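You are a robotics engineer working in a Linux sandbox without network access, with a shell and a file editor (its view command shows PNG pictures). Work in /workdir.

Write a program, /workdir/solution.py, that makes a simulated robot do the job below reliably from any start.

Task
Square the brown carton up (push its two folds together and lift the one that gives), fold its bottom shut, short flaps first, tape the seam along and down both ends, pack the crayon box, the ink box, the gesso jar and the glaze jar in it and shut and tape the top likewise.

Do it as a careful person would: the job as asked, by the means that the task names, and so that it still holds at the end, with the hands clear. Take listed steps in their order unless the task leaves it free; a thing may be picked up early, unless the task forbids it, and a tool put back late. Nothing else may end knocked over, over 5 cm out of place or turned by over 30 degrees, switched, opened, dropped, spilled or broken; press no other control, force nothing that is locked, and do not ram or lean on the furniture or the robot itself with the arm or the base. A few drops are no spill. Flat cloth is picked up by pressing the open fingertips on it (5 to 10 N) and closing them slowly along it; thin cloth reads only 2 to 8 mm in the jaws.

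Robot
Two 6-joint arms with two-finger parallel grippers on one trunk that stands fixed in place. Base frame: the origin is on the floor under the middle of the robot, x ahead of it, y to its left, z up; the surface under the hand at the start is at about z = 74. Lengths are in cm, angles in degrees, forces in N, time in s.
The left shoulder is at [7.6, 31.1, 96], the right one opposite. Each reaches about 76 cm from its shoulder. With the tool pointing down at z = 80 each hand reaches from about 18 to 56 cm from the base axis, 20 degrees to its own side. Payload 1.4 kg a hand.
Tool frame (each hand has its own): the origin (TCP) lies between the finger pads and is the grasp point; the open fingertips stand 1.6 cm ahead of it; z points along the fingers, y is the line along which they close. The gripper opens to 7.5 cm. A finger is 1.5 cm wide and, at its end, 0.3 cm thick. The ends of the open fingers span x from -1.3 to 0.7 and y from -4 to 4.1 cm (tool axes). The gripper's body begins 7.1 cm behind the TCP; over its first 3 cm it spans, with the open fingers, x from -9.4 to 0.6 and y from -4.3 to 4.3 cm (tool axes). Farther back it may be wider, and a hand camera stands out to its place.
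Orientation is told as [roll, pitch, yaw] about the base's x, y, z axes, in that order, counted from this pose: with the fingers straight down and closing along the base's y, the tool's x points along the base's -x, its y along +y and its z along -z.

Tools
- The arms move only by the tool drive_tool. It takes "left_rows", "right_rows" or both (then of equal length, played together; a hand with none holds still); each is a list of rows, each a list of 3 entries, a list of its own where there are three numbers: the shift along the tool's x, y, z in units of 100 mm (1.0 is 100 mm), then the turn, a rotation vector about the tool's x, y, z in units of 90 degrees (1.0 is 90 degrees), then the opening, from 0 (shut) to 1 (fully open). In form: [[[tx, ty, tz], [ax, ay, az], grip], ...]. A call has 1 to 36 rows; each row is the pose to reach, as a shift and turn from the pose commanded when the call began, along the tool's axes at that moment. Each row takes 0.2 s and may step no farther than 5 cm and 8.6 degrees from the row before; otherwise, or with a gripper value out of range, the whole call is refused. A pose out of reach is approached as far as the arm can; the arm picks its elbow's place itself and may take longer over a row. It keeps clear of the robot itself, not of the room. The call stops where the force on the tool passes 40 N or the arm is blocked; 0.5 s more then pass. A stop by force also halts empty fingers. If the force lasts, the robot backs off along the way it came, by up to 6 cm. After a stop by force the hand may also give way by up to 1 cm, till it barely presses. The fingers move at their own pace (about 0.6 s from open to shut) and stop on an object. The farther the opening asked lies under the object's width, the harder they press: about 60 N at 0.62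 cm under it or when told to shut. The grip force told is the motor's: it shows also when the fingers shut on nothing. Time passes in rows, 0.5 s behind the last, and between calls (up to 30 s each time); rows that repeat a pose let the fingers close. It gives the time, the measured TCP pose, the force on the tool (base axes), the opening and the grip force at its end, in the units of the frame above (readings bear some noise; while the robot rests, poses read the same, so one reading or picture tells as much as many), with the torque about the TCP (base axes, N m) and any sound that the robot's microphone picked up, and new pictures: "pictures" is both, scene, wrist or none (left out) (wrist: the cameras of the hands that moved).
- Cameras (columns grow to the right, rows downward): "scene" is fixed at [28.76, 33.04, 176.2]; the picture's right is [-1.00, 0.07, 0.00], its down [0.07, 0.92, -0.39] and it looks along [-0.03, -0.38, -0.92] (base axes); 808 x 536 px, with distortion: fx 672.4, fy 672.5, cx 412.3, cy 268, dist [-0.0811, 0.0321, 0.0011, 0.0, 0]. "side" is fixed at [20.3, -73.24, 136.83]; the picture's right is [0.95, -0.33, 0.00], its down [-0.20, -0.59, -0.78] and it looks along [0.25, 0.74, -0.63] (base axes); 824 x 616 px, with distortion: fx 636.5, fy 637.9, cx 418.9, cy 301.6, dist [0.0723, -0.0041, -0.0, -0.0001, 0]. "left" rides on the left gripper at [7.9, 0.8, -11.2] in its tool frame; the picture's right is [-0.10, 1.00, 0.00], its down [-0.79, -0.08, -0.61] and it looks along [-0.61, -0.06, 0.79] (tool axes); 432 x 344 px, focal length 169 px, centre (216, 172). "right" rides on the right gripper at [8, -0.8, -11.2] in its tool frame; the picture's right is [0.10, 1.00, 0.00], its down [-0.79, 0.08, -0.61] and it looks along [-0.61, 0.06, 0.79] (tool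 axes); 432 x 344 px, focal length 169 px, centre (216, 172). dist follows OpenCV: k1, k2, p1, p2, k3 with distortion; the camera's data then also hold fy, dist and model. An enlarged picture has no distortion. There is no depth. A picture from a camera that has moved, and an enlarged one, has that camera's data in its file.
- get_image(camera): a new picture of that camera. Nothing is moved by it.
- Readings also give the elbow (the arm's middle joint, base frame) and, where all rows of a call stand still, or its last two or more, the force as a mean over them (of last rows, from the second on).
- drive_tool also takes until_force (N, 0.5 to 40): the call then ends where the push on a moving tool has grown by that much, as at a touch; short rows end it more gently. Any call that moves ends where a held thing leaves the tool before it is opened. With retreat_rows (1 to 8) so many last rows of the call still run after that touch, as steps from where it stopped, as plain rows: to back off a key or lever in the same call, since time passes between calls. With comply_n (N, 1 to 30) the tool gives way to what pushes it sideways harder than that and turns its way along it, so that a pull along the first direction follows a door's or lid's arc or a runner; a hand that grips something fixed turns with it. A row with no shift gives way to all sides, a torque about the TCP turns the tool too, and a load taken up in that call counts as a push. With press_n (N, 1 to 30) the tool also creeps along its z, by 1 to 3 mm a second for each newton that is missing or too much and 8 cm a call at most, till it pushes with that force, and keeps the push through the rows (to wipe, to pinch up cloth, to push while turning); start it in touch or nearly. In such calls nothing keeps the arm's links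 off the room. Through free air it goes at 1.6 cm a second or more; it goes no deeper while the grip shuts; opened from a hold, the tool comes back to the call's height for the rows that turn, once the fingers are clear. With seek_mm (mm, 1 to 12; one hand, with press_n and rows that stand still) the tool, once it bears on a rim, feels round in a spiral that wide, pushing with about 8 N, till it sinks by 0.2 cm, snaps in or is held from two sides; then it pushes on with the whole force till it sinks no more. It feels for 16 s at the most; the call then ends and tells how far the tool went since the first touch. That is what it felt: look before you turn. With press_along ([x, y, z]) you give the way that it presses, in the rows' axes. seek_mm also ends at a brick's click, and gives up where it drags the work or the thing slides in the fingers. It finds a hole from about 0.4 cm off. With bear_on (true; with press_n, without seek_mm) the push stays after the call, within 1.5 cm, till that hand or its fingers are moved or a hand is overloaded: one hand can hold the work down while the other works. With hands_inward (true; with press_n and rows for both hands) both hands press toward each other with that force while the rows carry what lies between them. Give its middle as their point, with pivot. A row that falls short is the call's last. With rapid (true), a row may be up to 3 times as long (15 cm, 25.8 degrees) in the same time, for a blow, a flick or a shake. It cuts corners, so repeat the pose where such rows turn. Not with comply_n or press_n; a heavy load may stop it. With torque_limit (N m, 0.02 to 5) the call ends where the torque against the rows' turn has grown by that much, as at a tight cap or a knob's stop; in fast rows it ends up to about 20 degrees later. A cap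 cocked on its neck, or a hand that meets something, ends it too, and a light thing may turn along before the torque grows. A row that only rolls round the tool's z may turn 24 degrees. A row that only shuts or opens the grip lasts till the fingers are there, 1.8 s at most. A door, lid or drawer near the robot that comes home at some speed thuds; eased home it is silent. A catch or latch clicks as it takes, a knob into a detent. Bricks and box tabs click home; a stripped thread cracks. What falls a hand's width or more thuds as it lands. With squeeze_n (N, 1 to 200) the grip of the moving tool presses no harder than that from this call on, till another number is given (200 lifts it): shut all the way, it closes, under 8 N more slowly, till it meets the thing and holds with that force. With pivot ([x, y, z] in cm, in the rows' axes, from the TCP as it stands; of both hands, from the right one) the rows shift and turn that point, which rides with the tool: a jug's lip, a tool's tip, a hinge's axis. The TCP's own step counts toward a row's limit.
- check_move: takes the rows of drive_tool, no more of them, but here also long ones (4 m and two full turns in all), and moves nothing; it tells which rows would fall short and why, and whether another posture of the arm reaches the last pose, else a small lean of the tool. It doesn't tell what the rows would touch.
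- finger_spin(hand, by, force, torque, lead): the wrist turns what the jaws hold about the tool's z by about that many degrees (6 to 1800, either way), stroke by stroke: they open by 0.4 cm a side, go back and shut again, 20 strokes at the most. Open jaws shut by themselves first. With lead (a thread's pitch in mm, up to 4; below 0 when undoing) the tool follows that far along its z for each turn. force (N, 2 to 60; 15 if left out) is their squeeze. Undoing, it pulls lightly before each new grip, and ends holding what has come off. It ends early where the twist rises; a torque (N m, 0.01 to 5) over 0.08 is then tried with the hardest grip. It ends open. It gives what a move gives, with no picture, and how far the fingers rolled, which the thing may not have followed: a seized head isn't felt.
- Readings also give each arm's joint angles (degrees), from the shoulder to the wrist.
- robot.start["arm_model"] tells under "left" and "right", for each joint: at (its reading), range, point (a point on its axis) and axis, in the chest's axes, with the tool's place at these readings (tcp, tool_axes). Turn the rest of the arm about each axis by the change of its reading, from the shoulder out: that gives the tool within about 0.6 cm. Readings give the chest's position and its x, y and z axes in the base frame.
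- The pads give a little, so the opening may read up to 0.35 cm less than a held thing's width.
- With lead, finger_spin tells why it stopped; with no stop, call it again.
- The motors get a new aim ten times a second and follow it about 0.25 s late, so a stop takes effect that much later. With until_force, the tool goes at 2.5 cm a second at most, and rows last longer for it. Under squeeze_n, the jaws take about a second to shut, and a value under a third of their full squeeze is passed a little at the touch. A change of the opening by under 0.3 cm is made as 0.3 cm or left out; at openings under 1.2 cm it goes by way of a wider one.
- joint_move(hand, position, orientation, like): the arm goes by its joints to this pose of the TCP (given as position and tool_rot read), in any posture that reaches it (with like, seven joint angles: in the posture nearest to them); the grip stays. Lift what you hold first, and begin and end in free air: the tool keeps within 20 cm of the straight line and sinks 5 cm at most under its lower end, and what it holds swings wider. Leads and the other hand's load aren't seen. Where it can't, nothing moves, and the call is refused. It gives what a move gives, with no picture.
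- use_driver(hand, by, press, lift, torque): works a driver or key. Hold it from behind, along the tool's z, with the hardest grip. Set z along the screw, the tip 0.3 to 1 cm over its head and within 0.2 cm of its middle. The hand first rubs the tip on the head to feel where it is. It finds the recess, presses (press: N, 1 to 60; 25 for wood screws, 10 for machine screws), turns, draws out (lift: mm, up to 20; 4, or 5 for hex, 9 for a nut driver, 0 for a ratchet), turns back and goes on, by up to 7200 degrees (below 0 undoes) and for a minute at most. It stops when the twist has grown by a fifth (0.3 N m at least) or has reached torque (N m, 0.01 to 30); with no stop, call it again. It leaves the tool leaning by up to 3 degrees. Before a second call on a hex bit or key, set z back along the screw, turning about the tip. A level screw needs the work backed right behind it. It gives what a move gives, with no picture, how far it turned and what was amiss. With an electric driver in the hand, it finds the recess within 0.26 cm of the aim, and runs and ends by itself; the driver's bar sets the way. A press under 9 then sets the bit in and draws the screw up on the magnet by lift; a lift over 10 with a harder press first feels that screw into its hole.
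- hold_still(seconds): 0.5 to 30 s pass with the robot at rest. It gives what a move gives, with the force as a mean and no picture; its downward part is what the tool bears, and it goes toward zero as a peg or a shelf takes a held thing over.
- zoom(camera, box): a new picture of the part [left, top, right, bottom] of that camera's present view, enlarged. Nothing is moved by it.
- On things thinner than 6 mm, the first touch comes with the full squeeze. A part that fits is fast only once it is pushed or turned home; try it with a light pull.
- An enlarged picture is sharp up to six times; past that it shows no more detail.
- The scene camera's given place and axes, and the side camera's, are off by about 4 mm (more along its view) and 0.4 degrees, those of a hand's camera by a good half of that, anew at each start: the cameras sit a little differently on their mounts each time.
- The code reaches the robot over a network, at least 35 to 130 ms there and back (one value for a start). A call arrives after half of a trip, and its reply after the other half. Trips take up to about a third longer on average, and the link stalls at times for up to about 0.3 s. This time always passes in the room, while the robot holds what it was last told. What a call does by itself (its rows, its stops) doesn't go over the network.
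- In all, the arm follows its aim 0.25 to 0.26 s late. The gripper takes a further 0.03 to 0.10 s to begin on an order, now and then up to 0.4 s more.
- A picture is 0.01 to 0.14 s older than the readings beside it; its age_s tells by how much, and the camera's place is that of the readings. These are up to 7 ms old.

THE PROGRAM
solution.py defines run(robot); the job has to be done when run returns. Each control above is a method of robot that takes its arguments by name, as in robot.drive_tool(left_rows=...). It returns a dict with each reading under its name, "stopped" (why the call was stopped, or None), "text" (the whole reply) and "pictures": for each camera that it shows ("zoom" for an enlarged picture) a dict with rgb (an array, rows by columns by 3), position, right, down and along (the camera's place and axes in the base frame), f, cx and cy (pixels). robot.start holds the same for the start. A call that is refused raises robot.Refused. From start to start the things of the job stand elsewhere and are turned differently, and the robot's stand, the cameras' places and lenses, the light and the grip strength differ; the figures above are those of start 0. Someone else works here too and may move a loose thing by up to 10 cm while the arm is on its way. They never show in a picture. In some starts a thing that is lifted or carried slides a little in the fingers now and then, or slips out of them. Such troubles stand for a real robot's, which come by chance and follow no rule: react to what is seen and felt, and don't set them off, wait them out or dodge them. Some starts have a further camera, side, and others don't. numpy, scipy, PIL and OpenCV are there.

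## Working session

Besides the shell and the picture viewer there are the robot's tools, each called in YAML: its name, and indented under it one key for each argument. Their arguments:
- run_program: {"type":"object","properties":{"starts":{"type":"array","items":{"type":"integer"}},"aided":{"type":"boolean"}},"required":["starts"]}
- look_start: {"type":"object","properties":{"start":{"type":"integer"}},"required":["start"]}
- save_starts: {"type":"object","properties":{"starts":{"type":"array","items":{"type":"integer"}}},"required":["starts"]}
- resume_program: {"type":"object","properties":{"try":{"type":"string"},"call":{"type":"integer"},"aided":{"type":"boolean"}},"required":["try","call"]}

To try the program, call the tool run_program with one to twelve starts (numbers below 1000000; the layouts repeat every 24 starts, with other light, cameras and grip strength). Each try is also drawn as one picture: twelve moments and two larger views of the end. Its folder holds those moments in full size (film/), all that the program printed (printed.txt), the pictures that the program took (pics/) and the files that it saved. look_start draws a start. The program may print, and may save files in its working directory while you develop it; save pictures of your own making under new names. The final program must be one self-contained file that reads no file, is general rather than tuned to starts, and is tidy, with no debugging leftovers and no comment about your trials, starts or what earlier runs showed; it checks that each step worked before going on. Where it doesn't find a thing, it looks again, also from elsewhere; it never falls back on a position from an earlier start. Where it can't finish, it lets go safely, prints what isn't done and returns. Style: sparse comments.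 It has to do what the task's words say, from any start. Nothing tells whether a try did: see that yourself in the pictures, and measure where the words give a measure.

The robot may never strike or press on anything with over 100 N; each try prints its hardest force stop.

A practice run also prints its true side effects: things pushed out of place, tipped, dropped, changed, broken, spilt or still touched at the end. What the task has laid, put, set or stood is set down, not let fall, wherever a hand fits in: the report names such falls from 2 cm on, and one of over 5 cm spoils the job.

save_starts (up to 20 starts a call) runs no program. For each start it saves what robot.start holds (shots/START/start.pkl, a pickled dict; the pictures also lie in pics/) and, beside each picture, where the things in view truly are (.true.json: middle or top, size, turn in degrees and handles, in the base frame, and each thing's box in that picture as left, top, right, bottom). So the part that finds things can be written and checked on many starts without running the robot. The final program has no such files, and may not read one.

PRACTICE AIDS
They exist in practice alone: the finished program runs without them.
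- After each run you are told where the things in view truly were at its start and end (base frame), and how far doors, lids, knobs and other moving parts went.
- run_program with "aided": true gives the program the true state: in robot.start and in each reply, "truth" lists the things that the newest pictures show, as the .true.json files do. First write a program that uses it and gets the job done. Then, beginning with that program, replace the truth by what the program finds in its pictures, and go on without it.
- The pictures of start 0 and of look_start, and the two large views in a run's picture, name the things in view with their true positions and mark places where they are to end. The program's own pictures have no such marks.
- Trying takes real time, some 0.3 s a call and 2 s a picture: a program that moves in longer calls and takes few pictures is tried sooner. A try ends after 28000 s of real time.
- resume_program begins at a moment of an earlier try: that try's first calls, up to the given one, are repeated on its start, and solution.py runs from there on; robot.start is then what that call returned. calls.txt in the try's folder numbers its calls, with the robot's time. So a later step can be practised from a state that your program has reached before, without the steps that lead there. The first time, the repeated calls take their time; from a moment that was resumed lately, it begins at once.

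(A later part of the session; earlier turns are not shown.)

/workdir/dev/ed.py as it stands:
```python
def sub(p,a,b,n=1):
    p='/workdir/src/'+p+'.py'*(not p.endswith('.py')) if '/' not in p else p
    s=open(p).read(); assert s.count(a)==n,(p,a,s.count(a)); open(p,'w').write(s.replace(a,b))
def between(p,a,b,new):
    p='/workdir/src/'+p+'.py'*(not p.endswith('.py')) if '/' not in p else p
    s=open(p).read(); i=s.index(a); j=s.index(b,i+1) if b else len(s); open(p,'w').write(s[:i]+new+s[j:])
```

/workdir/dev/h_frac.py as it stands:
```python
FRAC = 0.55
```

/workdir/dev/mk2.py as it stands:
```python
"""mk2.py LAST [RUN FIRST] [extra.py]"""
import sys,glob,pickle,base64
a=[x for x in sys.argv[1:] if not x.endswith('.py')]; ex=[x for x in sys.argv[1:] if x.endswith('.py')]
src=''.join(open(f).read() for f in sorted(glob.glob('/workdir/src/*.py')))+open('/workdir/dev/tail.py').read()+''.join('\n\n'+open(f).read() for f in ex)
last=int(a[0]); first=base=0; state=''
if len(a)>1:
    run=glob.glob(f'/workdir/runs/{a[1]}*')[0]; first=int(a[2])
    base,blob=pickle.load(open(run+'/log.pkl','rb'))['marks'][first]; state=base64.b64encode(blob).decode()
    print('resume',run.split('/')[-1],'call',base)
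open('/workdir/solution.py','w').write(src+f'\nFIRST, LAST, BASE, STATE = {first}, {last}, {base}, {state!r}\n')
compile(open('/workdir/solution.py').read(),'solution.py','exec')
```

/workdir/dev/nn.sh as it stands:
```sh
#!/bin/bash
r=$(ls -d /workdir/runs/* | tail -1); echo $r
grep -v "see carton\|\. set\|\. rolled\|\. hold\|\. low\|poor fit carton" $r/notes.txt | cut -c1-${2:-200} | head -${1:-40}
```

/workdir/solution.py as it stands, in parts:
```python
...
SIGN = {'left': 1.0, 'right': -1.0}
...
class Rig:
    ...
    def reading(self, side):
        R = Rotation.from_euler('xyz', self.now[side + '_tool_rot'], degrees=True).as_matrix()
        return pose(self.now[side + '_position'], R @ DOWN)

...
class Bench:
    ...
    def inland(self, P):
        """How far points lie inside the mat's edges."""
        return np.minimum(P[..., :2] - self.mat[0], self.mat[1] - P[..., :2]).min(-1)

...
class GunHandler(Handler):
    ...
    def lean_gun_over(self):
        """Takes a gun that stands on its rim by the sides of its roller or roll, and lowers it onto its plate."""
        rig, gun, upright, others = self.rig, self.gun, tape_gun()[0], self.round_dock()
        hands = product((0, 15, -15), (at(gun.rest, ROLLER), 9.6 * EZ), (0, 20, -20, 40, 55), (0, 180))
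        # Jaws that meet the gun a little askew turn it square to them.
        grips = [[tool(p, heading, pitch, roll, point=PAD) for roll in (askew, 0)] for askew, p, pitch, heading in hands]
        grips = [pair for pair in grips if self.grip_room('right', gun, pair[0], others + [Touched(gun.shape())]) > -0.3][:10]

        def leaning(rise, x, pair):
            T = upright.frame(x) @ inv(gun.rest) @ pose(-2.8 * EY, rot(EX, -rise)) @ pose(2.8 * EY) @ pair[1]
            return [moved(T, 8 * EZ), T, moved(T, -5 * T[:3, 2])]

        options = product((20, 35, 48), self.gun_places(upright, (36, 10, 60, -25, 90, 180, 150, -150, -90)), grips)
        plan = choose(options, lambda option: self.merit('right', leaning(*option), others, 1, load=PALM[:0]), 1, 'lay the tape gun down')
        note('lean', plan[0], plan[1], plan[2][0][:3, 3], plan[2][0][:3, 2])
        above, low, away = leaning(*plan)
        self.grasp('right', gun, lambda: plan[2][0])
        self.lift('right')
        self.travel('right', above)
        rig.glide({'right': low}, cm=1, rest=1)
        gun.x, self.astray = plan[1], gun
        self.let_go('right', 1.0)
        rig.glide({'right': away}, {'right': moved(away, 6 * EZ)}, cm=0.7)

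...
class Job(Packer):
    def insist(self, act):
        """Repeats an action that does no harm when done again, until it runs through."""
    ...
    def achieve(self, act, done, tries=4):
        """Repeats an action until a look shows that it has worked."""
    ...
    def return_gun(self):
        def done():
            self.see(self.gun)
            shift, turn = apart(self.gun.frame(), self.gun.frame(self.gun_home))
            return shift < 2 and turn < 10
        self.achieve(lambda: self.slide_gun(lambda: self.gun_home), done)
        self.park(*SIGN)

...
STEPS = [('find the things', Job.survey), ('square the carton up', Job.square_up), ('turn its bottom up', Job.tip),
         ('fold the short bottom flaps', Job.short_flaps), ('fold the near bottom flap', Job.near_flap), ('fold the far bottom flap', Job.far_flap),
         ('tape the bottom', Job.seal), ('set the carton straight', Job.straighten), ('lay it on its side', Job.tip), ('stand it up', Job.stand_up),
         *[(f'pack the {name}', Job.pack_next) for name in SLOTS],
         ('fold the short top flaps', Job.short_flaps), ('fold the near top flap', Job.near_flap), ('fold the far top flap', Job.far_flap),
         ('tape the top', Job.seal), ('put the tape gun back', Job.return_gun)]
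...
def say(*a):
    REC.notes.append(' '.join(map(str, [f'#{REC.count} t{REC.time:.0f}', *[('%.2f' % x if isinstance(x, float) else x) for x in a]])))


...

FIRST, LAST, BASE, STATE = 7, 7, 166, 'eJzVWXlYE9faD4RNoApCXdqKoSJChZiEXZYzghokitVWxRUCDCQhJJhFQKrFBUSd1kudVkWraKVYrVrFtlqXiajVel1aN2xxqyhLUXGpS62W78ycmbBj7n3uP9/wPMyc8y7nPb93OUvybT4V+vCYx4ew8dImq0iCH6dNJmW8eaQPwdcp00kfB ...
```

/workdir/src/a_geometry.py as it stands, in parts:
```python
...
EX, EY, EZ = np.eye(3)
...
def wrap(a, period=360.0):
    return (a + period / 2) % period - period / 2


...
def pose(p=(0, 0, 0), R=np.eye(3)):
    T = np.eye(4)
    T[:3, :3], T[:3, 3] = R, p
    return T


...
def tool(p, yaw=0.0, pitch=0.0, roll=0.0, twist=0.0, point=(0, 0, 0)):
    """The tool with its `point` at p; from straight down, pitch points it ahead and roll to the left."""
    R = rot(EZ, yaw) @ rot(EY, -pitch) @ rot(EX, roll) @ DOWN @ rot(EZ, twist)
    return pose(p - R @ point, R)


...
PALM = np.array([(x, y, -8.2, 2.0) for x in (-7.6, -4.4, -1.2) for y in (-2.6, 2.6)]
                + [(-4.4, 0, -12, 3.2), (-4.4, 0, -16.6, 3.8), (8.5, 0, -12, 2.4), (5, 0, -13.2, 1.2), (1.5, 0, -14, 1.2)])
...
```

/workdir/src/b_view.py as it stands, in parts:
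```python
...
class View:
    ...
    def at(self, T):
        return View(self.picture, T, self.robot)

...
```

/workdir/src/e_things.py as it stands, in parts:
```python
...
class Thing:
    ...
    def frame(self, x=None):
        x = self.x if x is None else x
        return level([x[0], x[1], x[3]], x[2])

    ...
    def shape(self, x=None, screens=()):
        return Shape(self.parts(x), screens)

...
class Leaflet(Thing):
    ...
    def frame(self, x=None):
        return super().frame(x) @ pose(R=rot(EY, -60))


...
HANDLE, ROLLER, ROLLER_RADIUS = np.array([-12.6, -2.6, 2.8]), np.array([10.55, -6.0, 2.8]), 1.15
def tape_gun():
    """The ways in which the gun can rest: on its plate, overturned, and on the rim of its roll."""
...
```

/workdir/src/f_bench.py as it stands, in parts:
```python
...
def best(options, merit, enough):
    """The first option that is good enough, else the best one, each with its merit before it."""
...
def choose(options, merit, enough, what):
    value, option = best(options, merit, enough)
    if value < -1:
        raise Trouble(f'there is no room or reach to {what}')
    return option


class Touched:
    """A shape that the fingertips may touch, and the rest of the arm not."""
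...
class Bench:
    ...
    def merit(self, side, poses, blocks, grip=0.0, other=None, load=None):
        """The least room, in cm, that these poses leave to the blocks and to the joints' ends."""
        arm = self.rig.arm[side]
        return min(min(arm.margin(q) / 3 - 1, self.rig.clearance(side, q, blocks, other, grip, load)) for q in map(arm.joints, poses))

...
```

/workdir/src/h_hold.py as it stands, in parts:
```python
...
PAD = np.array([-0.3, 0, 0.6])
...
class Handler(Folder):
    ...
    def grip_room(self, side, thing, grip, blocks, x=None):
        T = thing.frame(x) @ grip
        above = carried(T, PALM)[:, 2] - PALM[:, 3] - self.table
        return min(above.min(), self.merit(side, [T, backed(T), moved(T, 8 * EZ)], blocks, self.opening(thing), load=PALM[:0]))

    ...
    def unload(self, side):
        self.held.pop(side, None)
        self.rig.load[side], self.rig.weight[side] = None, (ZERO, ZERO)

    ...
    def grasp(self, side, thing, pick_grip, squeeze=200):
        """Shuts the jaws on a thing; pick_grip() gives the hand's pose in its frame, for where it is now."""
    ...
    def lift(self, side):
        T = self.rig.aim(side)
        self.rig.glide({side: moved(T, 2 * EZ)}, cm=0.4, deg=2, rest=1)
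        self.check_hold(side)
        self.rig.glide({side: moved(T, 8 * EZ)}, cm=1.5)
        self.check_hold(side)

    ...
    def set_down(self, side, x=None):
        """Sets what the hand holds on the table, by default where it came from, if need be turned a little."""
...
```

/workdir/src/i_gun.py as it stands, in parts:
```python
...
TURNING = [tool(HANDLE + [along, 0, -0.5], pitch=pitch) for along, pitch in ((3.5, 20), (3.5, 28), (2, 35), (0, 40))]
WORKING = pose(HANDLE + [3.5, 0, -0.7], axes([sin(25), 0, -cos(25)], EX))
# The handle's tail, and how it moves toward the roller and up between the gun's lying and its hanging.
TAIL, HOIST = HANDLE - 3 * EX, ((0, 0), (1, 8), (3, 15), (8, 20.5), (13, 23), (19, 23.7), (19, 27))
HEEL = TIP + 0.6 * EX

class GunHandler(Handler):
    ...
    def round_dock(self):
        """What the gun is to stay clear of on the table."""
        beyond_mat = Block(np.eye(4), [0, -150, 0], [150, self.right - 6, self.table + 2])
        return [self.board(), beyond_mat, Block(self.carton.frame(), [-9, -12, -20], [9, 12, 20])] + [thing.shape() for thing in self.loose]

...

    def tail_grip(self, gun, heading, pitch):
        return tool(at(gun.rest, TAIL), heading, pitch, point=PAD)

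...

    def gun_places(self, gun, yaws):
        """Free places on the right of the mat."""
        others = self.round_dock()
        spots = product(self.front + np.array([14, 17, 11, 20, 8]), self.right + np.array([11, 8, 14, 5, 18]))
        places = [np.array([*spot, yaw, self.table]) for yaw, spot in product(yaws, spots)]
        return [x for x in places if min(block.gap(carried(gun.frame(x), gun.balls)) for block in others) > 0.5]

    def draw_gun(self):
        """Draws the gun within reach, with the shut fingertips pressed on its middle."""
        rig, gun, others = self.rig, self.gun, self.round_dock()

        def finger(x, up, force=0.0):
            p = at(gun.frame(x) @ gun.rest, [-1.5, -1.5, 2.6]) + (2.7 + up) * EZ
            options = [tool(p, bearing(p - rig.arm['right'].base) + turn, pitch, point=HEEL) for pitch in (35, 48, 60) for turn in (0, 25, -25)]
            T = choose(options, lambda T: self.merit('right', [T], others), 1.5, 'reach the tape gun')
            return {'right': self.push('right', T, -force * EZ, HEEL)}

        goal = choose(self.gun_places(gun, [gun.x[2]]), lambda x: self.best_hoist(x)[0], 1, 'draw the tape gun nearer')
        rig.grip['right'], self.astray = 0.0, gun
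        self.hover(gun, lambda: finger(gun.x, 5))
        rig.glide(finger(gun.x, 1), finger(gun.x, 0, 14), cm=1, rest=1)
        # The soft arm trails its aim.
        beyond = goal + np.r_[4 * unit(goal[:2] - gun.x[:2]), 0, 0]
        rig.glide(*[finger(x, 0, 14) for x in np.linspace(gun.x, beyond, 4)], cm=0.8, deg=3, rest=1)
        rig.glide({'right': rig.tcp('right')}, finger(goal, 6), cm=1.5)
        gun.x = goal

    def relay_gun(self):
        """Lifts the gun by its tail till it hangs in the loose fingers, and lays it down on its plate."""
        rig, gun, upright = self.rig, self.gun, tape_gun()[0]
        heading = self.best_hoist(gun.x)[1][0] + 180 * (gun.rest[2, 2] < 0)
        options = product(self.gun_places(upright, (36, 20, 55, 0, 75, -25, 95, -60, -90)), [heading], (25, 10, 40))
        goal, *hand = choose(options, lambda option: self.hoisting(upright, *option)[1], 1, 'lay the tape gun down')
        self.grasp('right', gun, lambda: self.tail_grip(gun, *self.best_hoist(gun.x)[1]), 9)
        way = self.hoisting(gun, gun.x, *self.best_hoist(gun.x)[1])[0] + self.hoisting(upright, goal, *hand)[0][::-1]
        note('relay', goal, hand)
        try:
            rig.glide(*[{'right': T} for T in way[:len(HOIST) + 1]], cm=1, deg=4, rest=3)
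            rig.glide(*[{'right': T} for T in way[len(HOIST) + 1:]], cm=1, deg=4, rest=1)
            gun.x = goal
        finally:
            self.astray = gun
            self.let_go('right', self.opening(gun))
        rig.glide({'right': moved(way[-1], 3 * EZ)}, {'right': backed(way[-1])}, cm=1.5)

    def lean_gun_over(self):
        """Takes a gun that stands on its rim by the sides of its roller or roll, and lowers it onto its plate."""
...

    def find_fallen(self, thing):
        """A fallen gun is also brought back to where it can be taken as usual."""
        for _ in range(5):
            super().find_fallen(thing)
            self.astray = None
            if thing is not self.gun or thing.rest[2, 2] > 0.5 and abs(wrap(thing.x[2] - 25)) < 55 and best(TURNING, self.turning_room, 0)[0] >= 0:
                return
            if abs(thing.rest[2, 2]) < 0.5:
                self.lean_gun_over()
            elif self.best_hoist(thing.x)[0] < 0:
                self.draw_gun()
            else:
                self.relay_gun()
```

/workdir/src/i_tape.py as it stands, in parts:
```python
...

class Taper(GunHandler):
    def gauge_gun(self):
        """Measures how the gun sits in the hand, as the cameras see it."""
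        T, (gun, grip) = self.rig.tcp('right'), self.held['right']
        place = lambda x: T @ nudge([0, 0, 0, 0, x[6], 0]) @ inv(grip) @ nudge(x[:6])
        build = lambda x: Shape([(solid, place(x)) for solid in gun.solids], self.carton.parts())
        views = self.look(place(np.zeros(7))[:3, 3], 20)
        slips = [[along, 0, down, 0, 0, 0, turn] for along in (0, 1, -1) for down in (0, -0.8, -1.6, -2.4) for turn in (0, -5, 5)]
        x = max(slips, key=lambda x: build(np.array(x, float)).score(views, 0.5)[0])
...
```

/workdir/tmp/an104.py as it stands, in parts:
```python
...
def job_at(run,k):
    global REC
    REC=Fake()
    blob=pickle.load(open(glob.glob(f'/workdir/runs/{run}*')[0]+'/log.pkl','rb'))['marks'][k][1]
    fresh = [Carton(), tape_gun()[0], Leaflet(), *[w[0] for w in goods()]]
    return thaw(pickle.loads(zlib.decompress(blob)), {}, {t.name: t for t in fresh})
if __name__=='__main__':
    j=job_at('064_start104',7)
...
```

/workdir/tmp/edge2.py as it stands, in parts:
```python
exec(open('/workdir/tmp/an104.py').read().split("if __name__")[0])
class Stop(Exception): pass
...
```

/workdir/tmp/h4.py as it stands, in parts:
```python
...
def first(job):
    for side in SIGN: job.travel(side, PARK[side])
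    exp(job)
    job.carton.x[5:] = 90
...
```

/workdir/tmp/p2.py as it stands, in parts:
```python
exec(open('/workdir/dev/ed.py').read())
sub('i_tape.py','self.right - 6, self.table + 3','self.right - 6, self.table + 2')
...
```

```bash
cd /workdir; cat > tmp/e.py <<'EOF'
exec(open('/workdir/dev/ed.py').read())
between('i_gun', "    def tail_grip(", "    def gun_places(", '''
# ---------------------------------------------------------------- a fallen tape gun

# The handle's tail, and how it moves toward the roller and up between the gun's lying and its hanging.
TAIL, HOIST = HANDLE - 3 * EX, ((0, 0), (1, 8), (3, 15), (8, 20.5), (13, 23), (19, 23.7), (19, 27))
# How the gun may lie to be taken as usual, the best first.
HANDY = np.array([36, 20, 55, 0, 72, -22])


class GunRescuer(GunHandler):
''')
sub('i_gun', '''# The handle's tail, and how it moves toward the roller and up between the gun's lying and its hanging.
TAIL, HOIST = HANDLE - 3 * EX, ((0, 0), (1, 8), (3, 15), (8, 20.5), (13, 23), (19, 23.7), (19, 27))
HEEL''', 'HEEL')
sub('i_gun', '''    def draw_gun(self):
''', '''    def tail_grip(self, gun, pitch):
        return tool(at(gun.rest, TAIL), 180 * (gun.rest[2, 2] < 0), pitch, point=PAD)

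    def hoisting(self, gun, x, pitch):
        """The room on the hand's way with the handle's tail from where the gun lies to where it hangs, and that way."""
        G, others = gun.frame(x), self.round_dock()
        # The pads hinder its swing, so at the top the hand leans it toward the side on which it lies.
        pitches = [pitch, 40, 40 + 22 * gun.rest[2, 2]]
        way = [G @ pose([along, 0, up]) @ self.tail_grip(gun, np.interp(up, [0, 15, 23], pitches)) for along, up in HOIST]
        room = self.grip_room('right', gun, self.tail_grip(gun, pitch), others + [Touched(gun.shape(x))], x)
        return min(room, self.merit('right', way[2::2], others, 0.3, load=PALM[:0])) if room > -1 else room, way

    def best_hoist(self, x):
        return best((25, 10, 40), lambda pitch: self.hoisting(self.gun, x, pitch)[0], 1)

    def best_swivel(self, x):
        """The room, and a place and grip, to bring the gun's handle toward the robot or, if it is overturned, away."""
        gun, others = self.gun, self.round_dock()
        room = lambda grip, x: self.grip_room('right', gun, grip, others + [Touched(gun.shape(x))], x)
        grips = [tool(at(gun.rest, HANDLE + 2 * EX), heading, pitch, point=PAD) for pitch in (0, 15, -15, 30) for heading in (0, 180)]
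        places = self.gun_places(gun, HANDY if gun.rest[2, 2] > 0 else (180, 160, 200))
        return best(product([grip for grip in grips if room(grip, x) > 0], places), lambda option: room(*option), 1)

    def swivel_gun(self):
        grip, goal = self.best_swivel(self.gun.x)[1]
        note('swivel', goal, grip[:3, 2])
        self.grasp('right', self.gun, lambda: grip)
        self.lift('right')
        self.set_down('right', goal)

    def draw_gun(self):
''')
sub('i_gun', '''        goal = choose(self.gun_places(gun, [gun.x[2]]), lambda x: self.best_hoist(x)[0], 1, 'draw the tape gun nearer')
''', '''        goal = choose(self.gun_places(gun, [gun.x[2]]), lambda x: max(plan(x)[0] for plan in self.plans()), 1, 'draw the tape gun nearer')
        note('draw', goal)
''')
between('i_gun', "    def relay_gun(", "        try:", '''    def overturn_gun(self):
        """Lifts the gun by its tail till it hangs in the loose fingers, and lays it down the other way."""
        rig, gun, upright = self.rig, self.gun, tape_gun()[0]
        options = product(self.gun_places(upright, HANDY), (25, 10, 40))
        goal, pitch = choose(options, lambda option: self.hoisting(upright, *option)[0], 1, 'lay the tape gun down')
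        self.grasp('right', gun, lambda: self.tail_grip(gun, self.best_hoist(gun.x)[1]), 9)
        way = self.hoisting(gun, gun.x, self.best_hoist(gun.x)[1])[1] + self.hoisting(upright, goal, pitch)[1][::-1]
        note('relay', goal, pitch)
''')
between('i_gun', "    def find_fallen(", None, '''    def plans(self):
        return [self.best_swivel] if self.gun.rest[2, 2] > 0 else [self.best_hoist, self.best_swivel]

    def find_fallen(self, thing):
        """A fallen gun is also brought back to where it can be taken as usual."""
        for _ in range(6):
            super().find_fallen(thing)
            self.astray, up = None, thing.rest[2, 2]
            if thing is not self.gun or up > 0.5 and abs(wrap(thing.x[2] - 25)) < 55 and best(TURNING, self.turning_room, 0)[0] >= 0:
                return
            if abs(up) < 0.5:
                self.lean_gun_over()
            elif up < 0 and self.best_hoist(thing.x)[0] >= 0:
                self.overturn_gun()
            elif self.best_swivel(thing.x)[0] >= 0:
                self.swivel_gun()
            else:
                self.draw_gun()
''')
sub('i_tape','class Taper(GunHandler)','class Taper(GunRescuer)')
EOF
python3 tmp/e.py
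cat > tmp/edge3.py <<'EOF'
exec(open('/workdir/tmp/an104.py').read().split("if __name__")[0])
class Stop(Exception): pass
def note(*a): raise Stop(a)
def plan(j,way,x):
    out=[]; g=j.gun; vars(g).update(vars(tape_gun()[way])); g.x=np.array([*x,j.table],float)
    Handler.find_fallen=lambda s,t:None
    j.grasp=lambda *a:None
    for _ in range(6):
        try: j.find_fallen(g); return out+['OK']
        except Stop as e:
            a=e.args[0]; goal=a[2] if a[0]=='lean' else a[1]; out.append(a[0]+str(goal[:3].round().astype(int).tolist()).replace(' ',''))
            if a[0] in ('lean','relay'): vars(g).update(vars(tape_gun()[0]))
            g.x=goal.copy()
        except Trouble as e: return out+[str(e)[29:]]
    return out
for run in sys.argv[1:]:
    j=job_at(run,7); j.unload('right')
    print(run,j.front,j.right,j.carton.x[:3])
    for way,x in [(0,(55,-42,137)),(0,(39.4,-42.3,131)),(0,(55,-44,180)),(0,(52,-44,-140)),(0,(50,-50,90)),(0,(50,-45,-60)),(0,(58,-50,20)),(1,(55,-42,137)),(1,(55,-44,180)),(1,(52,-48,90)),(1,(50,-45,30)),(1,(50,-45,-40)),(2,(58.2,-49,127.5)),(2,(50,-45,30))]:
        t0=time.time(); print('  ',way,x,*plan(j,way,x),round(time.time()-t0))
EOF
python3 tmp/edge3.py 075_start509 075_start506 075_start504 | sed 's/, /,/g'
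```

```text
075_start509 28.0 -53.0 [ 39.9  -16.2   44.25]
   0 (55,-42,137) draw[42,-42,137] swivel[42,-42,36] OK 0
   0 (39.4,-42.3,131) swivel[42,-42,36] OK 0
   0 (55,-44,180) draw[42,-45,180] swivel[42,-42,36] OK 0
   0 (52,-44,-140) draw[42,-42,-140] swivel[42,-39,55] OK 0
   0 (50,-50,90) draw[45,-39,90] swivel[42,-42,36] OK 0
   0 (50,-45,-60) draw[42,-42,-60] swivel[42,-42,36] OK 0
   0 (58,-50,20) OK 0
   1 (55,-42,137) swivel[42,-39,180] relay[42,-42,36] OK 0
   1 (55,-44,180) draw[42,-42,180] relay[42,-42,36] OK 0
   1 (52,-48,90) swivel[36,-48,180] relay[42,-42,36] OK 0
   1 (50,-45,30) draw[42,-42,30] swivel[42,-39,180] relay[42,-42,36] OK 0
   1 (50,-45,-40) draw the tape gun nearer 1
   2 (58.2,-49,127.5) lean[42,-45,180] swivel[42,-42,36] OK 1
   2 (50,-45,30) lean[42,-42,-25] OK 0
075_start506 38.0 -52.0 [ 45.95 -16.05  44.7 ]
   0 (55,-42,137) draw[49,-44,137] swivel[52,-38,72] OK 0
   0 (39.4,-42.3,131) swivel[52,-38,55] OK 0
   0 (55,-44,180) draw[52,-44,180] swivel[52,-38,72] OK 0
   0 (52,-44,-140) swivel[52,-38,72] OK 0
   0 (50,-50,90) draw[52,-38,90] swivel[52,-38,72] OK 0
   0 (50,-45,-60) swivel[52,-41,36] OK 0
   0 (58,-50,20) OK 0
   1 (55,-42,137) swivel[52,-44,160] swivel[52,-44,160] swivel[52,-44,160] swivel[52,-44,160] swivel[52,-44,160] swivel[52,-44,160] 1
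   1 (55,-44,180) draw[46,-41,180] relay[52,-41,36] OK 1
   1 (52,-48,90) draw[46,-38,90] swivel[46,-41,180] relay[52,-41,36] OK 1
   1 (50,-45,30) draw the tape gun nearer 2
   1 (50,-45,-40) draw the tape gun nearer 1
   2 (58.2,-49,127.5) lean[49,-47,180] swivel[52,-38,72] OK 1
   2 (50,-45,30) lean[52,-41,-25] OK 0
075_start504 22.0 -53.0 [ 37.2  -21.55  35.  ]
   0 (55,-42,137) draw[36,-45,137] swivel[33,-42,36] OK 0
   0 (39.4,-42.3,131) swivel[33,-42,36] OK 0
   0 (55,-44,180) draw[36,-48,180] swivel[33,-42,36] OK 0
   0 (52,-44,-140) draw the tape gun nearer 0
   0 (50,-50,90) draw the tape gun nearer 0
   0 (50,-45,-60) draw[36,-45,-60] swivel[33,-42,36] OK 0
   0 (58,-50,20) OK 0
   1 (55,-42,137) draw[33,-42,137] relay[33,-42,36] OK 0
   1 (55,-44,180) draw[36,-45,180] relay[33,-42,36] OK 0
   1 (52,-48,90) swivel[30,-39,160] relay[33,-42,36] OK 0
   1 (50,-45,30) swivel[30,-39,160] relay[33,-42,36] OK 0
   1 (50,-45,-40) draw the tape gun nearer 0
   2 (58.2,-49,127.5) lean[36,-45,-150] draw[36,-48,-150] swivel[30,-42,36] OK 1
   2 (50,-45,30) lean[39,-45,-25] swivel[33,-42,36] OK 0
```

```bash
cd /workdir; cat > tmp/e.py <<'EOF'
exec(open('/workdir/dev/ed.py').read())
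sub('i_gun', '''        places = self.gun_places(gun, HANDY if gun.rest[2, 2] > 0 else (180, 160, 200))
''', '''        places = self.gun_places(gun, HANDY if gun.rest[2, 2] > 0 else (180, 160, 200, 140))
        places = [place for place in places if gun.rest[2, 2] > 0 or self.best_hoist(place)[0] > 0.5]
''')
sub('i_gun', '''        goal = choose(self.gun_places(gun, [gun.x[2]]), lambda x: max(plan(x)[0] for plan in self.plans()), 1, 'draw the tape gun nearer')
''', '''        room = lambda x: self.handle_grips(x) and 1 or (self.best_hoist(x)[0] if gun.rest[2, 2] < 0 else -1)
        goal = choose(self.gun_places(gun, gun.x[2] + np.array([0, 20, -20])), room, 1, 'draw the tape gun nearer')
''')
between('i_gun', "    def best_swivel(", "    def swivel_gun(", '''    def handle_room(self, grip, x):
        return self.grip_room('right', self.gun, grip, self.round_dock() + [Touched(self.gun.shape(x))], x)

    def steep_grips(self):
        return [tool(at(self.gun.rest, HANDLE + 2 * EX), heading, pitch, point=PAD) for pitch in (0, 15, -15, 30) for heading in (0, 180)]

    def best_swivel(self):
        """The room, and a grip and a place, to bring the gun's handle toward the robot or, if it is overturned, away."""
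        gun = self.gun
        grips = [grip for grip in self.steep_grips() if self.handle_room(grip, gun.x) > 0]
        if gun.rest[2, 2] > 0:
            places = self.gun_places(gun, HANDY)
        else:
            places = [x for x in self.gun_places(gun, (180, 160, 200, 140)) if self.best_hoist(x)[0] > 0.5]
        return best(product(grips, places), lambda option: self.handle_room(*option), 1)

''')
sub('i_gun', "self.best_swivel(self.gun.x)[1]", "self.best_swivel()[1]")
sub('i_gun', "self.best_swivel(thing.x)[0]", "self.best_swivel()[0]")
sub('i_gun', '''        room = lambda x: self.handle_grips(x) and 1 or (self.best_hoist(x)[0] if gun.rest[2, 2] < 0 else -1)
''', '''        room = lambda x: max(self.handle_room(grip, x) for grip in self.steep_grips())
''')
between('i_gun', "    def plans(", "    def find_fallen(", "")
sub('i_gun', "        room = self.grip_room('right', gun, self.tail_grip(gun, pitch), others + [Touched(gun.shape(x))], x)\n", "        room = self.handle_room(gun, self.tail_grip(gun, pitch), x)\n")
between('i_gun', "    def handle_room(", "    def steep_grips(", "")
sub('i_gun', "    def tail_grip(", '''    def handling_room(self, gun, grip, x):
        return self.grip_room('right', gun, grip, self.round_dock() + [Touched(gun.shape(x))], x)

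    def tail_grip(''')
sub('i_gun', "self.handle_room(gun, self.tail", "self.handling_room(gun, self.tail")
sub('i_gun', "self.handle_room(grip, gun.x)", "self.handling_room(gun, grip, gun.x)")
sub('i_gun', "self.handle_room(*option)", "self.handling_room(gun, *option)")
sub('i_gun', "self.handle_room(grip, x)", "self.handling_room(gun, grip, x)")
sub('i_gun', "self.grip_room('right', gun, pair[0], others + [Touched(gun.shape())])", "self.handling_room(gun, pair[0], gun.x)")
EOF
python3 tmp/e.py; python3 tmp/edge3.py 075_start509 075_start506 075_start504 | sed 's/, /,/g'
cat > dev/h_rec2.py <<'EOF'
def _go(job):
    rig = job.rig; rig.now = REC.start; rig.sent = {s: rig.reading(s) for s in SIGN}; rig.aims = {}; rig.adrift = set(SIGN)
    rig.grip.update(right=0.0, left=1.0); job.unload('right'); job.gun.x[:2] = GUESS; job.astray = job.gun
    job.insist(job.recover)
    say('TRUE', REC.truth.get('red tape gun'), job.gun.x)
    job.achieve(job.tape, job.seam_taped, 1); job.return_gun()
STEPS[7] = ('recover', _go)
EOF
echo "GUESS = 55, -42" > dev/h_frac.py; python3 dev/mk2.py 7 075_start509 7 dev/h_frac.py dev/h_rec2.py; sed -i 's/FIRST, LAST, BASE, STATE = 7, 7, 166/FIRST, LAST, BASE, STATE = 7, 7, 170/' solution.py
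```

```text
075_start509 28.0 -53.0 [ 39.9  -16.2   44.25]
   0 (55,-42,137) draw[42,-42,137] swivel[42,-42,36] OK 0
   0 (39.4,-42.3,131) swivel[42,-42,36] OK 0
   0 (55,-44,180) draw[42,-45,180] swivel[42,-42,36] OK 0
   0 (52,-44,-140) draw[42,-45,-140] swivel[42,-42,36] OK 0
   0 (50,-50,90) draw[45,-39,90] swivel[42,-42,36] OK 0
   0 (50,-45,-60) draw[42,-42,-60] swivel[42,-42,36] OK 0
   0 (58,-50,20) OK 0
   1 (55,-42,137) swivel[42,-39,180] relay[42,-42,36] OK 1
   1 (55,-44,180) draw[42,-39,180] relay[42,-42,36] OK 0
   1 (52,-48,90) swivel[36,-48,180] relay[42,-42,36] OK 1
   1 (50,-45,30) swivel[36,-35,140] relay[42,-42,36] OK 1
   1 (50,-45,-40) draw[45,-45,-20] draw[45,-45,-20] draw[45,-45,-20] draw[45,-45,-20] draw[45,-45,-20] draw[45,-45,-20] 6
   2 (58.2,-49,127.5) lean[42,-45,180] swivel[42,-42,36] OK 1
   2 (50,-45,30) lean[42,-42,-25] OK 0
075_start506 38.0 -52.0 [ 45.95 -16.05  44.7 ]
   0 (55,-42,137) draw[49,-44,137] swivel[52,-38,72] OK 0
   0 (39.4,-42.3,131) swivel[52,-38,55] OK 0
   0 (55,-44,180) draw[52,-44,180] swivel[52,-38,72] OK 0
   0 (52,-44,-140) swivel[52,-38,72] OK 0
   0 (50,-50,90) draw[52,-38,90] swivel[52,-38,72] OK 0
   0 (50,-45,-60) swivel[52,-41,36] OK 0
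   0 (58,-50,20) OK 0
   1 (55,-42,137) swivel[46,-41,160] relay[52,-41,36] OK 1
   1 (55,-44,180) draw[46,-41,180] relay[52,-41,36] OK 1
   1 (52,-48,90) draw[46,-38,90] swivel[46,-41,180] relay[52,-41,36] OK 1
   1 (50,-45,30) draw[46,-47,30] draw[46,-47,30] draw[46,-47,30] draw[46,-47,30] draw[46,-47,30] draw[46,-47,30] 4
   1 (50,-45,-40) draw[52,-47,-20] draw[52,-47,-20] draw[52,-47,-20] draw[52,-47,-20] draw[52,-47,-20] draw[52,-47,-20] 6
   2 (58.2,-49,127.5) lean[49,-47,180] swivel[52,-38,72] OK 1
   2 (50,-45,30) lean[52,-41,-25] OK 0
075_start504 22.0 -53.0 [ 37.2  -21.55  35.  ]
   0 (55,-42,137) draw[36,-45,137] swivel[33,-42,36] OK 0
   0 (39.4,-42.3,131) swivel[33,-42,36] OK 0
   0 (55,-44,180) draw[36,-48,180] swivel[33,-42,36] OK 0
   0 (52,-44,-140) draw[36,-48,-160] swivel[30,-42,36] OK 0
   0 (50,-50,90) draw the tape gun nearer 0
   0 (50,-45,-60) draw[36,-45,-60] swivel[33,-42,36] OK 0
   0 (58,-50,20) OK 0
   1 (55,-42,137) draw[33,-42,137] relay[33,-42,36] OK 0
   1 (55,-44,180) draw[36,-45,180] relay[33,-42,36] OK 0
   1 (52,-48,90) swivel[30,-39,160] relay[33,-42,36] OK 1
   1 (50,-45,30) swivel[30,-39,160] relay[33,-42,36] OK 1
   1 (50,-45,-40) draw[42,-48,-20] draw[42,-48,-20] draw[42,-48,-20] draw[42,-48,-20] draw[42,-48,-20] draw[42,-48,-20] 4
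   2 (58.2,-49,127.5) lean[36,-45,-150] draw[36,-48,-170] swivel[30,-42,36] OK 1
   2 (50,-45,30) lean[39,-45,-25] swivel[33,-42,36] OK 0
resume 075_start509 call 166
```

resume_program:
  try: "083_start509"
  call: 170
  aided: true

```text
start 509: the program ran to its end; ended at 734 s after 119 calls; force stops 0; side effects: none; picture: runs/085_start509/film.png
truly, at the start (base frame, cm): brown carton middle [44.8, -12.9, 74.2], turned -94.0 degrees; crayon box middle [39.3, 12.2, 75.2], turned -84.0 degrees; brown carton inside top [40.4, -12.6, 82.3], turned -94.0 degrees; ink box middle [53.3, 8.0, 75.8], turned -96.0 degrees; gesso jar middle [31.4, 13.4, 76.0], turned -171.0 degrees; glaze jar middle [49.9, 17.7, 76.0], turned 16.0 degrees; brown carton front bottom flap middle [35.7, -12.2, 74.2], turned to 0.0 degrees (shut 90.0, open 0.0); brown carton left bottom flap middle [36.4, -9.2, 74.8], turned to 0.0 degrees (shut 90.0, open 0.0); brown carton back bottom flap middle [34.5, -28.1, 75.1], turned to 0.0 degrees (shut 90.0, open 0.0); brown carton left wall middle [45.1, -9.9, 74.8], turned to 2.0 degrees (shut 90.0, open 0.0); brown carton right bottom flap middle [34.6, -31.2, 74.5], turned to -0.0 degrees (shut 90.0, open 0.0); brown carton back wall middle [43.6, -28.9, 75.1], turned to 178.0 degrees (shut 90.0, open 0.0); brown carton right wall middle [43.4, -31.9, 74.5], turned to 2.0 degrees (shut 90.0, open 0.0); brown carton left top flap middle [53.8, -10.6, 74.8], turned to 0.0 degrees (shut 90.0, open 0.0); brown carton front top flap middle [53.9, -13.6, 74.2], turned to 0.0 degrees (shut 90.0, open 0.0); brown carton back top flap middle [52.7, -29.6, 75.1], turned to 0.0 degrees (shut 90.0, open 0.0)
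truly, at the end (base frame, cm): brown carton middle [34.1, -22.4, 87.1], turned -45.0 degrees; crayon box middle [39.3, 12.2, 75.2], turned -84.0 degrees; brown carton inside top [39.9, -16.7, 91.6], turned -45.0 degrees; ink box middle [53.3, 8.0, 75.8], turned -96.0 degrees; gesso jar middle [31.4, 13.4, 76.0], turned -171.0 degrees; glaze jar middle [49.9, 17.7, 76.0], turned 16.0 degrees; easel top rail middle [45.0, -59.5, 74.7], turned 0.0 degrees; red tape gun middle [45.3, -49.2, 76.9], turned -1.0 degrees; easel mast middle [45.4, -65.0, 74.6], turned -90.0 degrees; ledge peg middle [32.5, -79.0, 75.8], turned -90.0 degrees; easel upright middle [45.5, -70.0, 74.7], turned -90.0 degrees; easel upright middle [45.5, -75.0, 74.7], turned -90.0 degrees; ledge peg middle [32.5, -83.5, 75.8], turned -90.0 degrees; brown carton front bottom flap middle [37.0, -19.5, 92.2], turned to 90.2 degrees (shut 90.0, open 0.0); brown carton front top flap middle [34.2, -22.3, 78.0], turned to 1.8 degrees (shut 90.0, open 0.0); brown carton right bottom flap middle [44.9, -21.7, 91.8], turned to 90.0 degrees (shut 90.0, open 0.0)
truly, parts that move: brown carton front bottom flap turns from 90 (shut) to 0 (open) degrees: 0 at the start, 0 to 90.3 on the way, 90.2 at the end; brown carton left bottom flap turns from 90 (shut) to 0 (open) degrees: 0 at the start, 0 to 90 on the way, 90 at the end; brown carton back bottom flap turns from 90 (shut) to 0 (open) degrees: 0 at the start, 0 to 90.3 on the way, 90.3 at the end; brown carton left wall turns from 90 (shut) to 0 (open) degrees: 2 at the start, 2 to 89.8 on the way, 89.8 at the end; brown carton right bottom flap turns from 90 (shut) to 0 (open) degrees: -0 at the start, -0 to 90 on the way, 90 at the end; brown carton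 back wall turns from 90 (shut) to 0 (open) degrees: 178 at the start, 90.2 to 178 on the way, 90.2 at the end; brown carton right wall turns from 90 (shut) to 0 (open) degrees: 2 at the start, 2 to 89.8 on the way, 89.8 at the end; brown carton left top flap turns from 90 (shut) to 0 (open) degrees: 0 at the start, 0 to 0 on the way, -0 at the end
ok 289 734 378
```

```bash
cd /workdir; sed -i 's/poor fit carton/poor fit/' dev/nn.sh; dev/nn.sh 50 250
```

```text
/workdir/runs/085_start509
#170 t401 == 7 recover
#176 t407    . fallen [(array([ 56.2 , -49.1 ,  17.2 ,  74.05]), 0.052843878631522), (array([ 59.65, -50.75, 134.8 ,  74.05]), 0.11715543032554834), (array([ 58.2 , -48.9 , 127.6 ,  74.05]), 0.5332610915465775)]
#176 t407    . lean 35 [ 42.   -45.   180.    74.05] [ 8.19 -0.   15.19] [-0.34  0.   -0.94]
#180 t447   see tape gun [ 58.15 -49.15 127.4   74.05] q 0.47 1 handle [ 67.87 -57.58] true [ 66.2 -59.9  77.2] 127.00 90
#196 t474    . fallen [(array([ 41.85, -44.85, 193.2 ,  74.05]), 0.6723288865832028), (array([ 41.9 , -44.75, 211.2 ,  74.05]), 0.21133209223405106), (array([ 41.05, -42.2 , 189.4 ,  74.05]), 0.2573720155940289)]
#196 t474    . swivel [ 42.   -42.    36.    74.05] [ 0.  0. -1.]
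#200 t508   see tape gun [ 41.75 -44.9  192.6   74.05] q 0.70 2 handle [ 53.48 -39.61] true [ 54.  -39.6  76.9] -167.00 0
#216 t539    . fallen [(array([ 42.1 , -41.9 ,  36.4 ,  74.05]), 0.6482443405978571), (array([ 42.  , -42.  ,  56.  ,  74.05]), 0.245141322989083), (array([ 45.  , -58.2 , 177.2 ,  74.05]), 0.10561926742944938)]
#216 t539 TRUE {'name': 'red tape gun', 'centre': [39.8, -45.1, 76.9], 'size': [30.7, 12.5, 5.8], 'yaw': 36.0, 'tilt': 0, 'foot_top_z': [74.0, 79.8], 'handles': [[33.3, -52.1, 76.9]], 'call': 216} [ 42.1  -41.9   36.4   74.05]
#220 t573   see tape gun [ 42.05 -41.95  36.2   74.05] q 0.70 2 handle [ 33.42 -51.49] true [ 33.3 -52.1  76.9] 36.00 0
#234 t598    . gauge [ 0.35  0.05  0.4   0.3  -1.2   0.3  -0.2 ] [0.72 0.18 0.78] 3
#256 t662    . cut 8 snap
#273 t707    . tape [0.77 0.77 0.73 0.73 0.74 0.75 0.77 0.72 0.62 0.65 0.53]
#277 t716   see tape gun [ 42.   -41.5   40.2   74.05] q 0.65 2 handle [ 34.05 -51.62] true [ 33.9 -52.2  76.9] 40.00 0
#287 t730   see tape gun [ 48.9  -48.05  -0.2   74.05] q 0.68 2 handle [ 36.29 -50.61] true [ 36.  -50.8  76.9] -1.00 0
```

```bash
cd /workdir; cat > tmp/e.py <<'EOF'
exec(open('/workdir/dev/ed.py').read())
sub('i_gun', "if self.best_hoist(x)[0] > 0.5]\n", "if self.best_hoist(x)[0] > 0.5] + self.gun_places(gun, (95, 80))\n")
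EOF
python3 tmp/e.py; echo "GUESS = 57, -45" > dev/h_frac.py; sed -i "s/    job.achieve(job.tape, job.seam_taped, 1); job.return_gun()/    job.return_gun()/" dev/h_rec2.py; python3 dev/mk2.py 7 075_start506 7 dev/h_frac.py dev/h_rec2.py; sed -i 's/FIRST, LAST, BASE, STATE = 7, 7, 169/FIRST, LAST, BASE, STATE = 7, 7, 173/' solution.py
```

```text
resume 075_start506 call 169
```

resume_program:
  try: "080_start506"
  call: 173
  aided: true

```text
start 506: the program ran to its end; ended at 766 s after 112 calls; force stops 0; side effects: none; picture: runs/086_start506/film.png
truly, at the start (base frame, cm): crayon box middle [56.3, 12.7, 75.2], turned -86.0 degrees; brown carton inside top [40.6, -12.4, 82.3], turned -80.0 degrees; ink box middle [65.9, 11.0, 75.8], turned -129.0 degrees; gesso jar middle [47.1, 7.7, 76.0], turned -53.0 degrees; glaze jar middle [40.6, 17.0, 76.0], turned 91.0 degrees; brown carton front bottom flap middle [36.0, -13.2, 74.2], turned to 0.0 degrees (shut 90.0, open 0.0); brown carton left bottom flap middle [35.8, -10.2, 74.8], turned to 0.0 degrees (shut 90.0, open 0.0); brown carton left wall middle [44.4, -8.6, 74.8], turned to 2.0 degrees (shut 90.0, open 0.0); brown carton back bottom flap middle [38.9, -29.0, 75.1], turned to 0.0 degrees (shut 90.0, open 0.0); brown carton back wall middle [47.8, -27.3, 75.1], turned to 178.0 degrees (shut 90.0, open 0.0); brown carton right bottom flap middle [39.8, -31.8, 74.5], turned to -0.0 degrees (shut 90.0, open 0.0); brown carton right wall middle [48.4, -30.3, 74.5], turned to 2.0 degrees (shut 90.0, open 0.0); brown carton left top flap middle [53.0, -7.0, 74.8], turned to 0.0 degrees (shut 90.0, open 0.0); brown carton front top flap middle [53.9, -9.9, 74.2], turned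 to 0.0 degrees (shut 90.0, open 0.0); brown carton back top flap middle [56.8, -25.6, 75.1], turned to 0.0 degrees (shut 90.0, open 0.0); brown carton right top flap middle [57.0, -28.7, 74.5], turned to -0.0 degrees (shut 90.0, open 0.0)
truly, at the end (base frame, cm): brown carton middle [40.6, -21.6, 87.1], turned -45.0 degrees; crayon box middle [56.3, 12.7, 75.2], turned -86.0 degrees; brown carton inside top [46.4, -15.9, 91.6], turned -45.0 degrees; ink box middle [65.9, 11.0, 75.8], turned -129.0 degrees; gesso jar middle [47.1, 7.7, 76.0], turned -53.0 degrees; glaze jar middle [40.6, 17.0, 76.0], turned 91.0 degrees; brown carton left bottom flap middle [41.4, -10.9, 92.1], turned to 86.1 degrees (shut 90.0, open 0.0); brown carton left wall middle [38.6, -8.0, 87.1], turned to 89.5 degrees (shut 90.0, open 0.0); brown carton back bottom flap middle [50.3, -12.1, 95.2], turned to 43.4 degrees (shut 90.0, open 0.0); brown carton front bottom flap middle [42.3, -20.0, 95.5], turned to 35.1 degrees (shut 90.0, open 0.0); brown carton left top flap middle [38.6, -8.0, 78.4], turned to -0.0 degrees (shut 90.0, open 0.0); brown carton back wall middle [52.3, -10.2, 87.1], turned to 90.5 degrees (shut 90.0, open 0.0); brown carton right bottom flap middle [51.5, -20.9, 92.0], turned to 86.9 degrees (shut 90.0, open 0.0); brown carton back top flap middle [52.3, -10.2, 78.0], turned to 0.8 degrees (shut 90.0, open 0.0); brown carton front top flap middle [40.6, -21.6, 78.0], turned to 0.3 degrees (shut 90.0, open 0.0); brown carton right wall middle [54.3, -23.8, 87.1], turned to 89.5 degrees (shut 90.0, open 0.0)
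truly, parts that move: brown carton front bottom flap turns from 90 (shut) to 0 (open) degrees: 0 at the start, 0 to 35.1 on the way, 35.1 at the end; brown carton left bottom flap turns from 90 (shut) to 0 (open) degrees: 0 at the start, 0 to 86.1 on the way, 86.1 at the end; brown carton left wall turns from 90 (shut) to 0 (open) degrees: 2 at the start, 2 to 89.5 on the way, 89.5 at the end; brown carton back bottom flap turns from 90 (shut) to 0 (open) degrees: 0 at the start, 0 to 43.4 on the way, 43.4 at the end; brown carton back wall turns from 90 (shut) to 0 (open) degrees: 178 at the start, 90.5 to 178 on the way, 90.5 at the end; brown carton right bottom flap turns from 90 (shut) to 0 (open) degrees: -0 at the start, -0 to 86.9 on the way, 86.9 at the end; brown carton right wall turns from 90 (shut) to 0 (open) degrees: 2 at the start, 2 to 89.5 on the way, 89.5 at the end; brown carton left top flap turns from 90 (shut) to 0 (open) degrees: 0 at the start, 0 to 0 on the way, -0 at the end
FAILED 7 Trouble('the tape gun is not to be seen')
```

```bash
cd /workdir; dev/nn.sh 50 250
```

```text
/workdir/runs/086_start506
#173 t412 == 7 recover
#179 t418    . fallen [(array([ 56.05, -58.9 ,  88.4 ,  73.7 ]), 0.05294962342582865), (array([ 57.5, -59.3, 101.8,  73.7]), 0.035582620259549336), (array([ 57.85, -59.  ,  88.4 ,  73.7 ]), 0.21339417672152722)]
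#183 t450    . fallen [(array([ 55.85, -58.5 ,  90.4 ,  73.7 ]), 0.0351907279060461), (array([ 54.4, -60.3, 159.6,  73.7]), 0.06329261560135417), (array([ 57.85, -58.9 ,  88.4 ,  73.7 ]), 0.22589379329547962)]
#187 t483    . fallen [(array([ 56.1, -59. ,  88.4,  73.7]), 0.06951254348883633), (array([ 57.4, -59.2, 101.6,  73.7]), 0.031826644307306626), (array([ 57.8 , -59.15,  88.8 ,  73.7 ]), 0.23777811659822107)]
#212 t575 PRINT Once more: the tape gun is not to be seen.
#212 t575 TRUE {'name': 'red tape gun', 'centre': [58.3, -62.8, 79.1], 'size': [30.7, 12.5, 5.8], 'yaw': 89.0, 'tilt': 90, 'foot_top_z': [68.4, 89.9], 'handles': [[58.1, -72.2, 77.8]], 'call': 201} [ 56.1  -58.95  88.    73.7 ]
#213 t580 PRINT Trying again: there is no room or reach to take the tape gun.
#237 t642 PRINT Once more: the tape gun is not to be seen.
#261 t704 PRINT Once more: the tape gun is not to be seen.
#285 t766   File "solution.py", line 2223, in _go
    job.return_gun()
    ~~~~~~~~~~~~~~^^
  File "solution.py", line 2049, in return_gun
    self.achieve(lambda: self.slide_gun(lambda: self.gun_home), done)
    ~~~~~~~~~~~~^^^^^^^^^^^^^^^^^^^^^^^^^^^^^^^^^^^^^^^^^^^^^^^^^^^^^
  File "solution.py", line 1979, in achieve
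    if self.insist(done):
       ~~~~~~~~~~~^^^^^^
  File "solution.py", line 1969, in insist
    return act()
  File "solution.py", line 2046, in done
    self.see(self.gun)
    ~~~~~~~~^^^^^^^^^^
  File "solution.py", line 2172, in see2
    views = see(self, thing, *a, **k)
  File "solution.py", line 1062, in see
    self.discover(thing, views + [self.rig.view('scene')])
    ~~~~~~~~~~~~~^^^^^^^^^^^^^^^^^^^^^^^^^^^^^^^^^^^^^^^^^
  File "solution.py", line 999, in discover
    raise Trouble(f'the {thing.name} is not to be seen')
<run_path>.Trouble: the tape gun is not to be seen
```

```bash
cd /workdir; sed -n 33,92p src/f_bench.py
```

```text
class Bench:
    def __init__(self, robot):
        self.rig = Rig(robot)
        self.carton, self.gun, self.leaflet, self.loose = Carton(), tape_gun()[0], Leaflet(), [ways[0] for ways in goods()]
        self.table, self.mat, self.front, self.right = 74.0, None, None, None

    def survey(self):
        views = calibrate(self.rig, UNSEEN)
        votes, grid = colour_plan(views, 'mat', self.table)
        cells = grid[ndimage.binary_opening(votes > 0.6)]
        if len(cells) < 300:
            raise Trouble('the mat is not to be seen')
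        self.mat = np.array([cells.min(0), cells.max(0)])
        self.front, self.right = self.mat[0]
        things = [self.carton, self.gun, *self.loose]
        for thing in things:
            self.discover(thing, views)
        self.table = np.median([thing.fit(views, 0, 0, steps=[*thing.steps[:3], 1])[0][3] for thing in things[1:]]) + 0.05
        self.leaflet.x[:2] = self.front + 31, self.mat[:, 1].mean()
        for thing in things + [self.leaflet]:
            thing.x[3] = self.table
        self.leaflet.x, quality = self.leaflet.fit(views, 12, 15)
        if quality < FOUND:
            self.see(self.leaflet)

    def inland(self, P):
        """How far points lie inside the mat's edges."""
        return np.minimum(P[..., :2] - self.mat[0], self.mat[1] - P[..., :2]).min(-1)

    def others(self, thing):
        return [other for other in [self.carton, self.gun, *self.loose] if other.name != thing.name and other.x[3]]

    def fit(self, thing, views, reach, turn):
        """Like the thing's own fit, but minding what hides it, where the others are and where the mat ends."""
        x, quality = thing.fit(views, reach, turn, self.carton.parts() if self.carton in self.others(thing) else [])
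        alone = all(norm(x[:2] - other.x[:2]) > 3 for other in self.others(thing) if other is not self.carton)
        return x, quality * alone * (1 if self.inland(x) > -5 else 0.6)

    def discover(self, thing, views):
        """Seeks a thing all over the table, by its colour first."""
        middle = np.array([self.front + 16, -15, self.table])
        for attempt in range(3):
            votes, grid = colour_plan(views, thing.colour, self.table + thing.top)
            for other in self.others(thing):
                votes[(norm(grid[:, :, None] - other.shape().faces[::2, :2]) < 2).any(2)] = 0
            votes = ndimage.uniform_filter(votes * (0.4 + (self.inland(grid) >= 0)), (24, 30) if thing is self.carton else 5)
            fits = []
            for _ in range(4 + 4 * attempt):
                thing.x = np.r_[grid.reshape(-1, 2)[votes.argmax()], 0, self.table, thing.x[4:]]
                votes[norm(grid - thing.x[:2]) < 7] = 0
                fits.append(self.fit(thing, views, *((7, 60) if thing is self.carton else (3.5, 180))))
                thing.x, quality = max(fits, key=lambda entry: entry[1])
                if quality > 1.5 * FOUND:
                    break
            if quality > FOUND:
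                return
            views = views + self.look_round(middle + [0, 25 * (-1) ** attempt, 0], 45, 30 * attempt)
        raise Trouble(f'the {thing.name} is not to be seen')

    def blocks(self, carton=True):
```

```bash
cd /workdir; cat > tmp/e.py <<'EOF'
exec(open('/workdir/dev/ed.py').read())
sub('f_bench', "(1 if self.inland(x) > -5 else 0.6)", "(1 if self.inland(x) > -5 or thing.name == self.gun.name else 0.6)")
EOF
python3 tmp/e.py; python3 dev/mk2.py 7 075_start506 7 dev/h_frac.py dev/h_rec2.py; sed -i 's/FIRST, LAST, BASE, STATE = 7, 7, 169/FIRST, LAST, BASE, STATE = 7, 7, 173/' solution.py
```

```text
resume 075_start506 call 169
```

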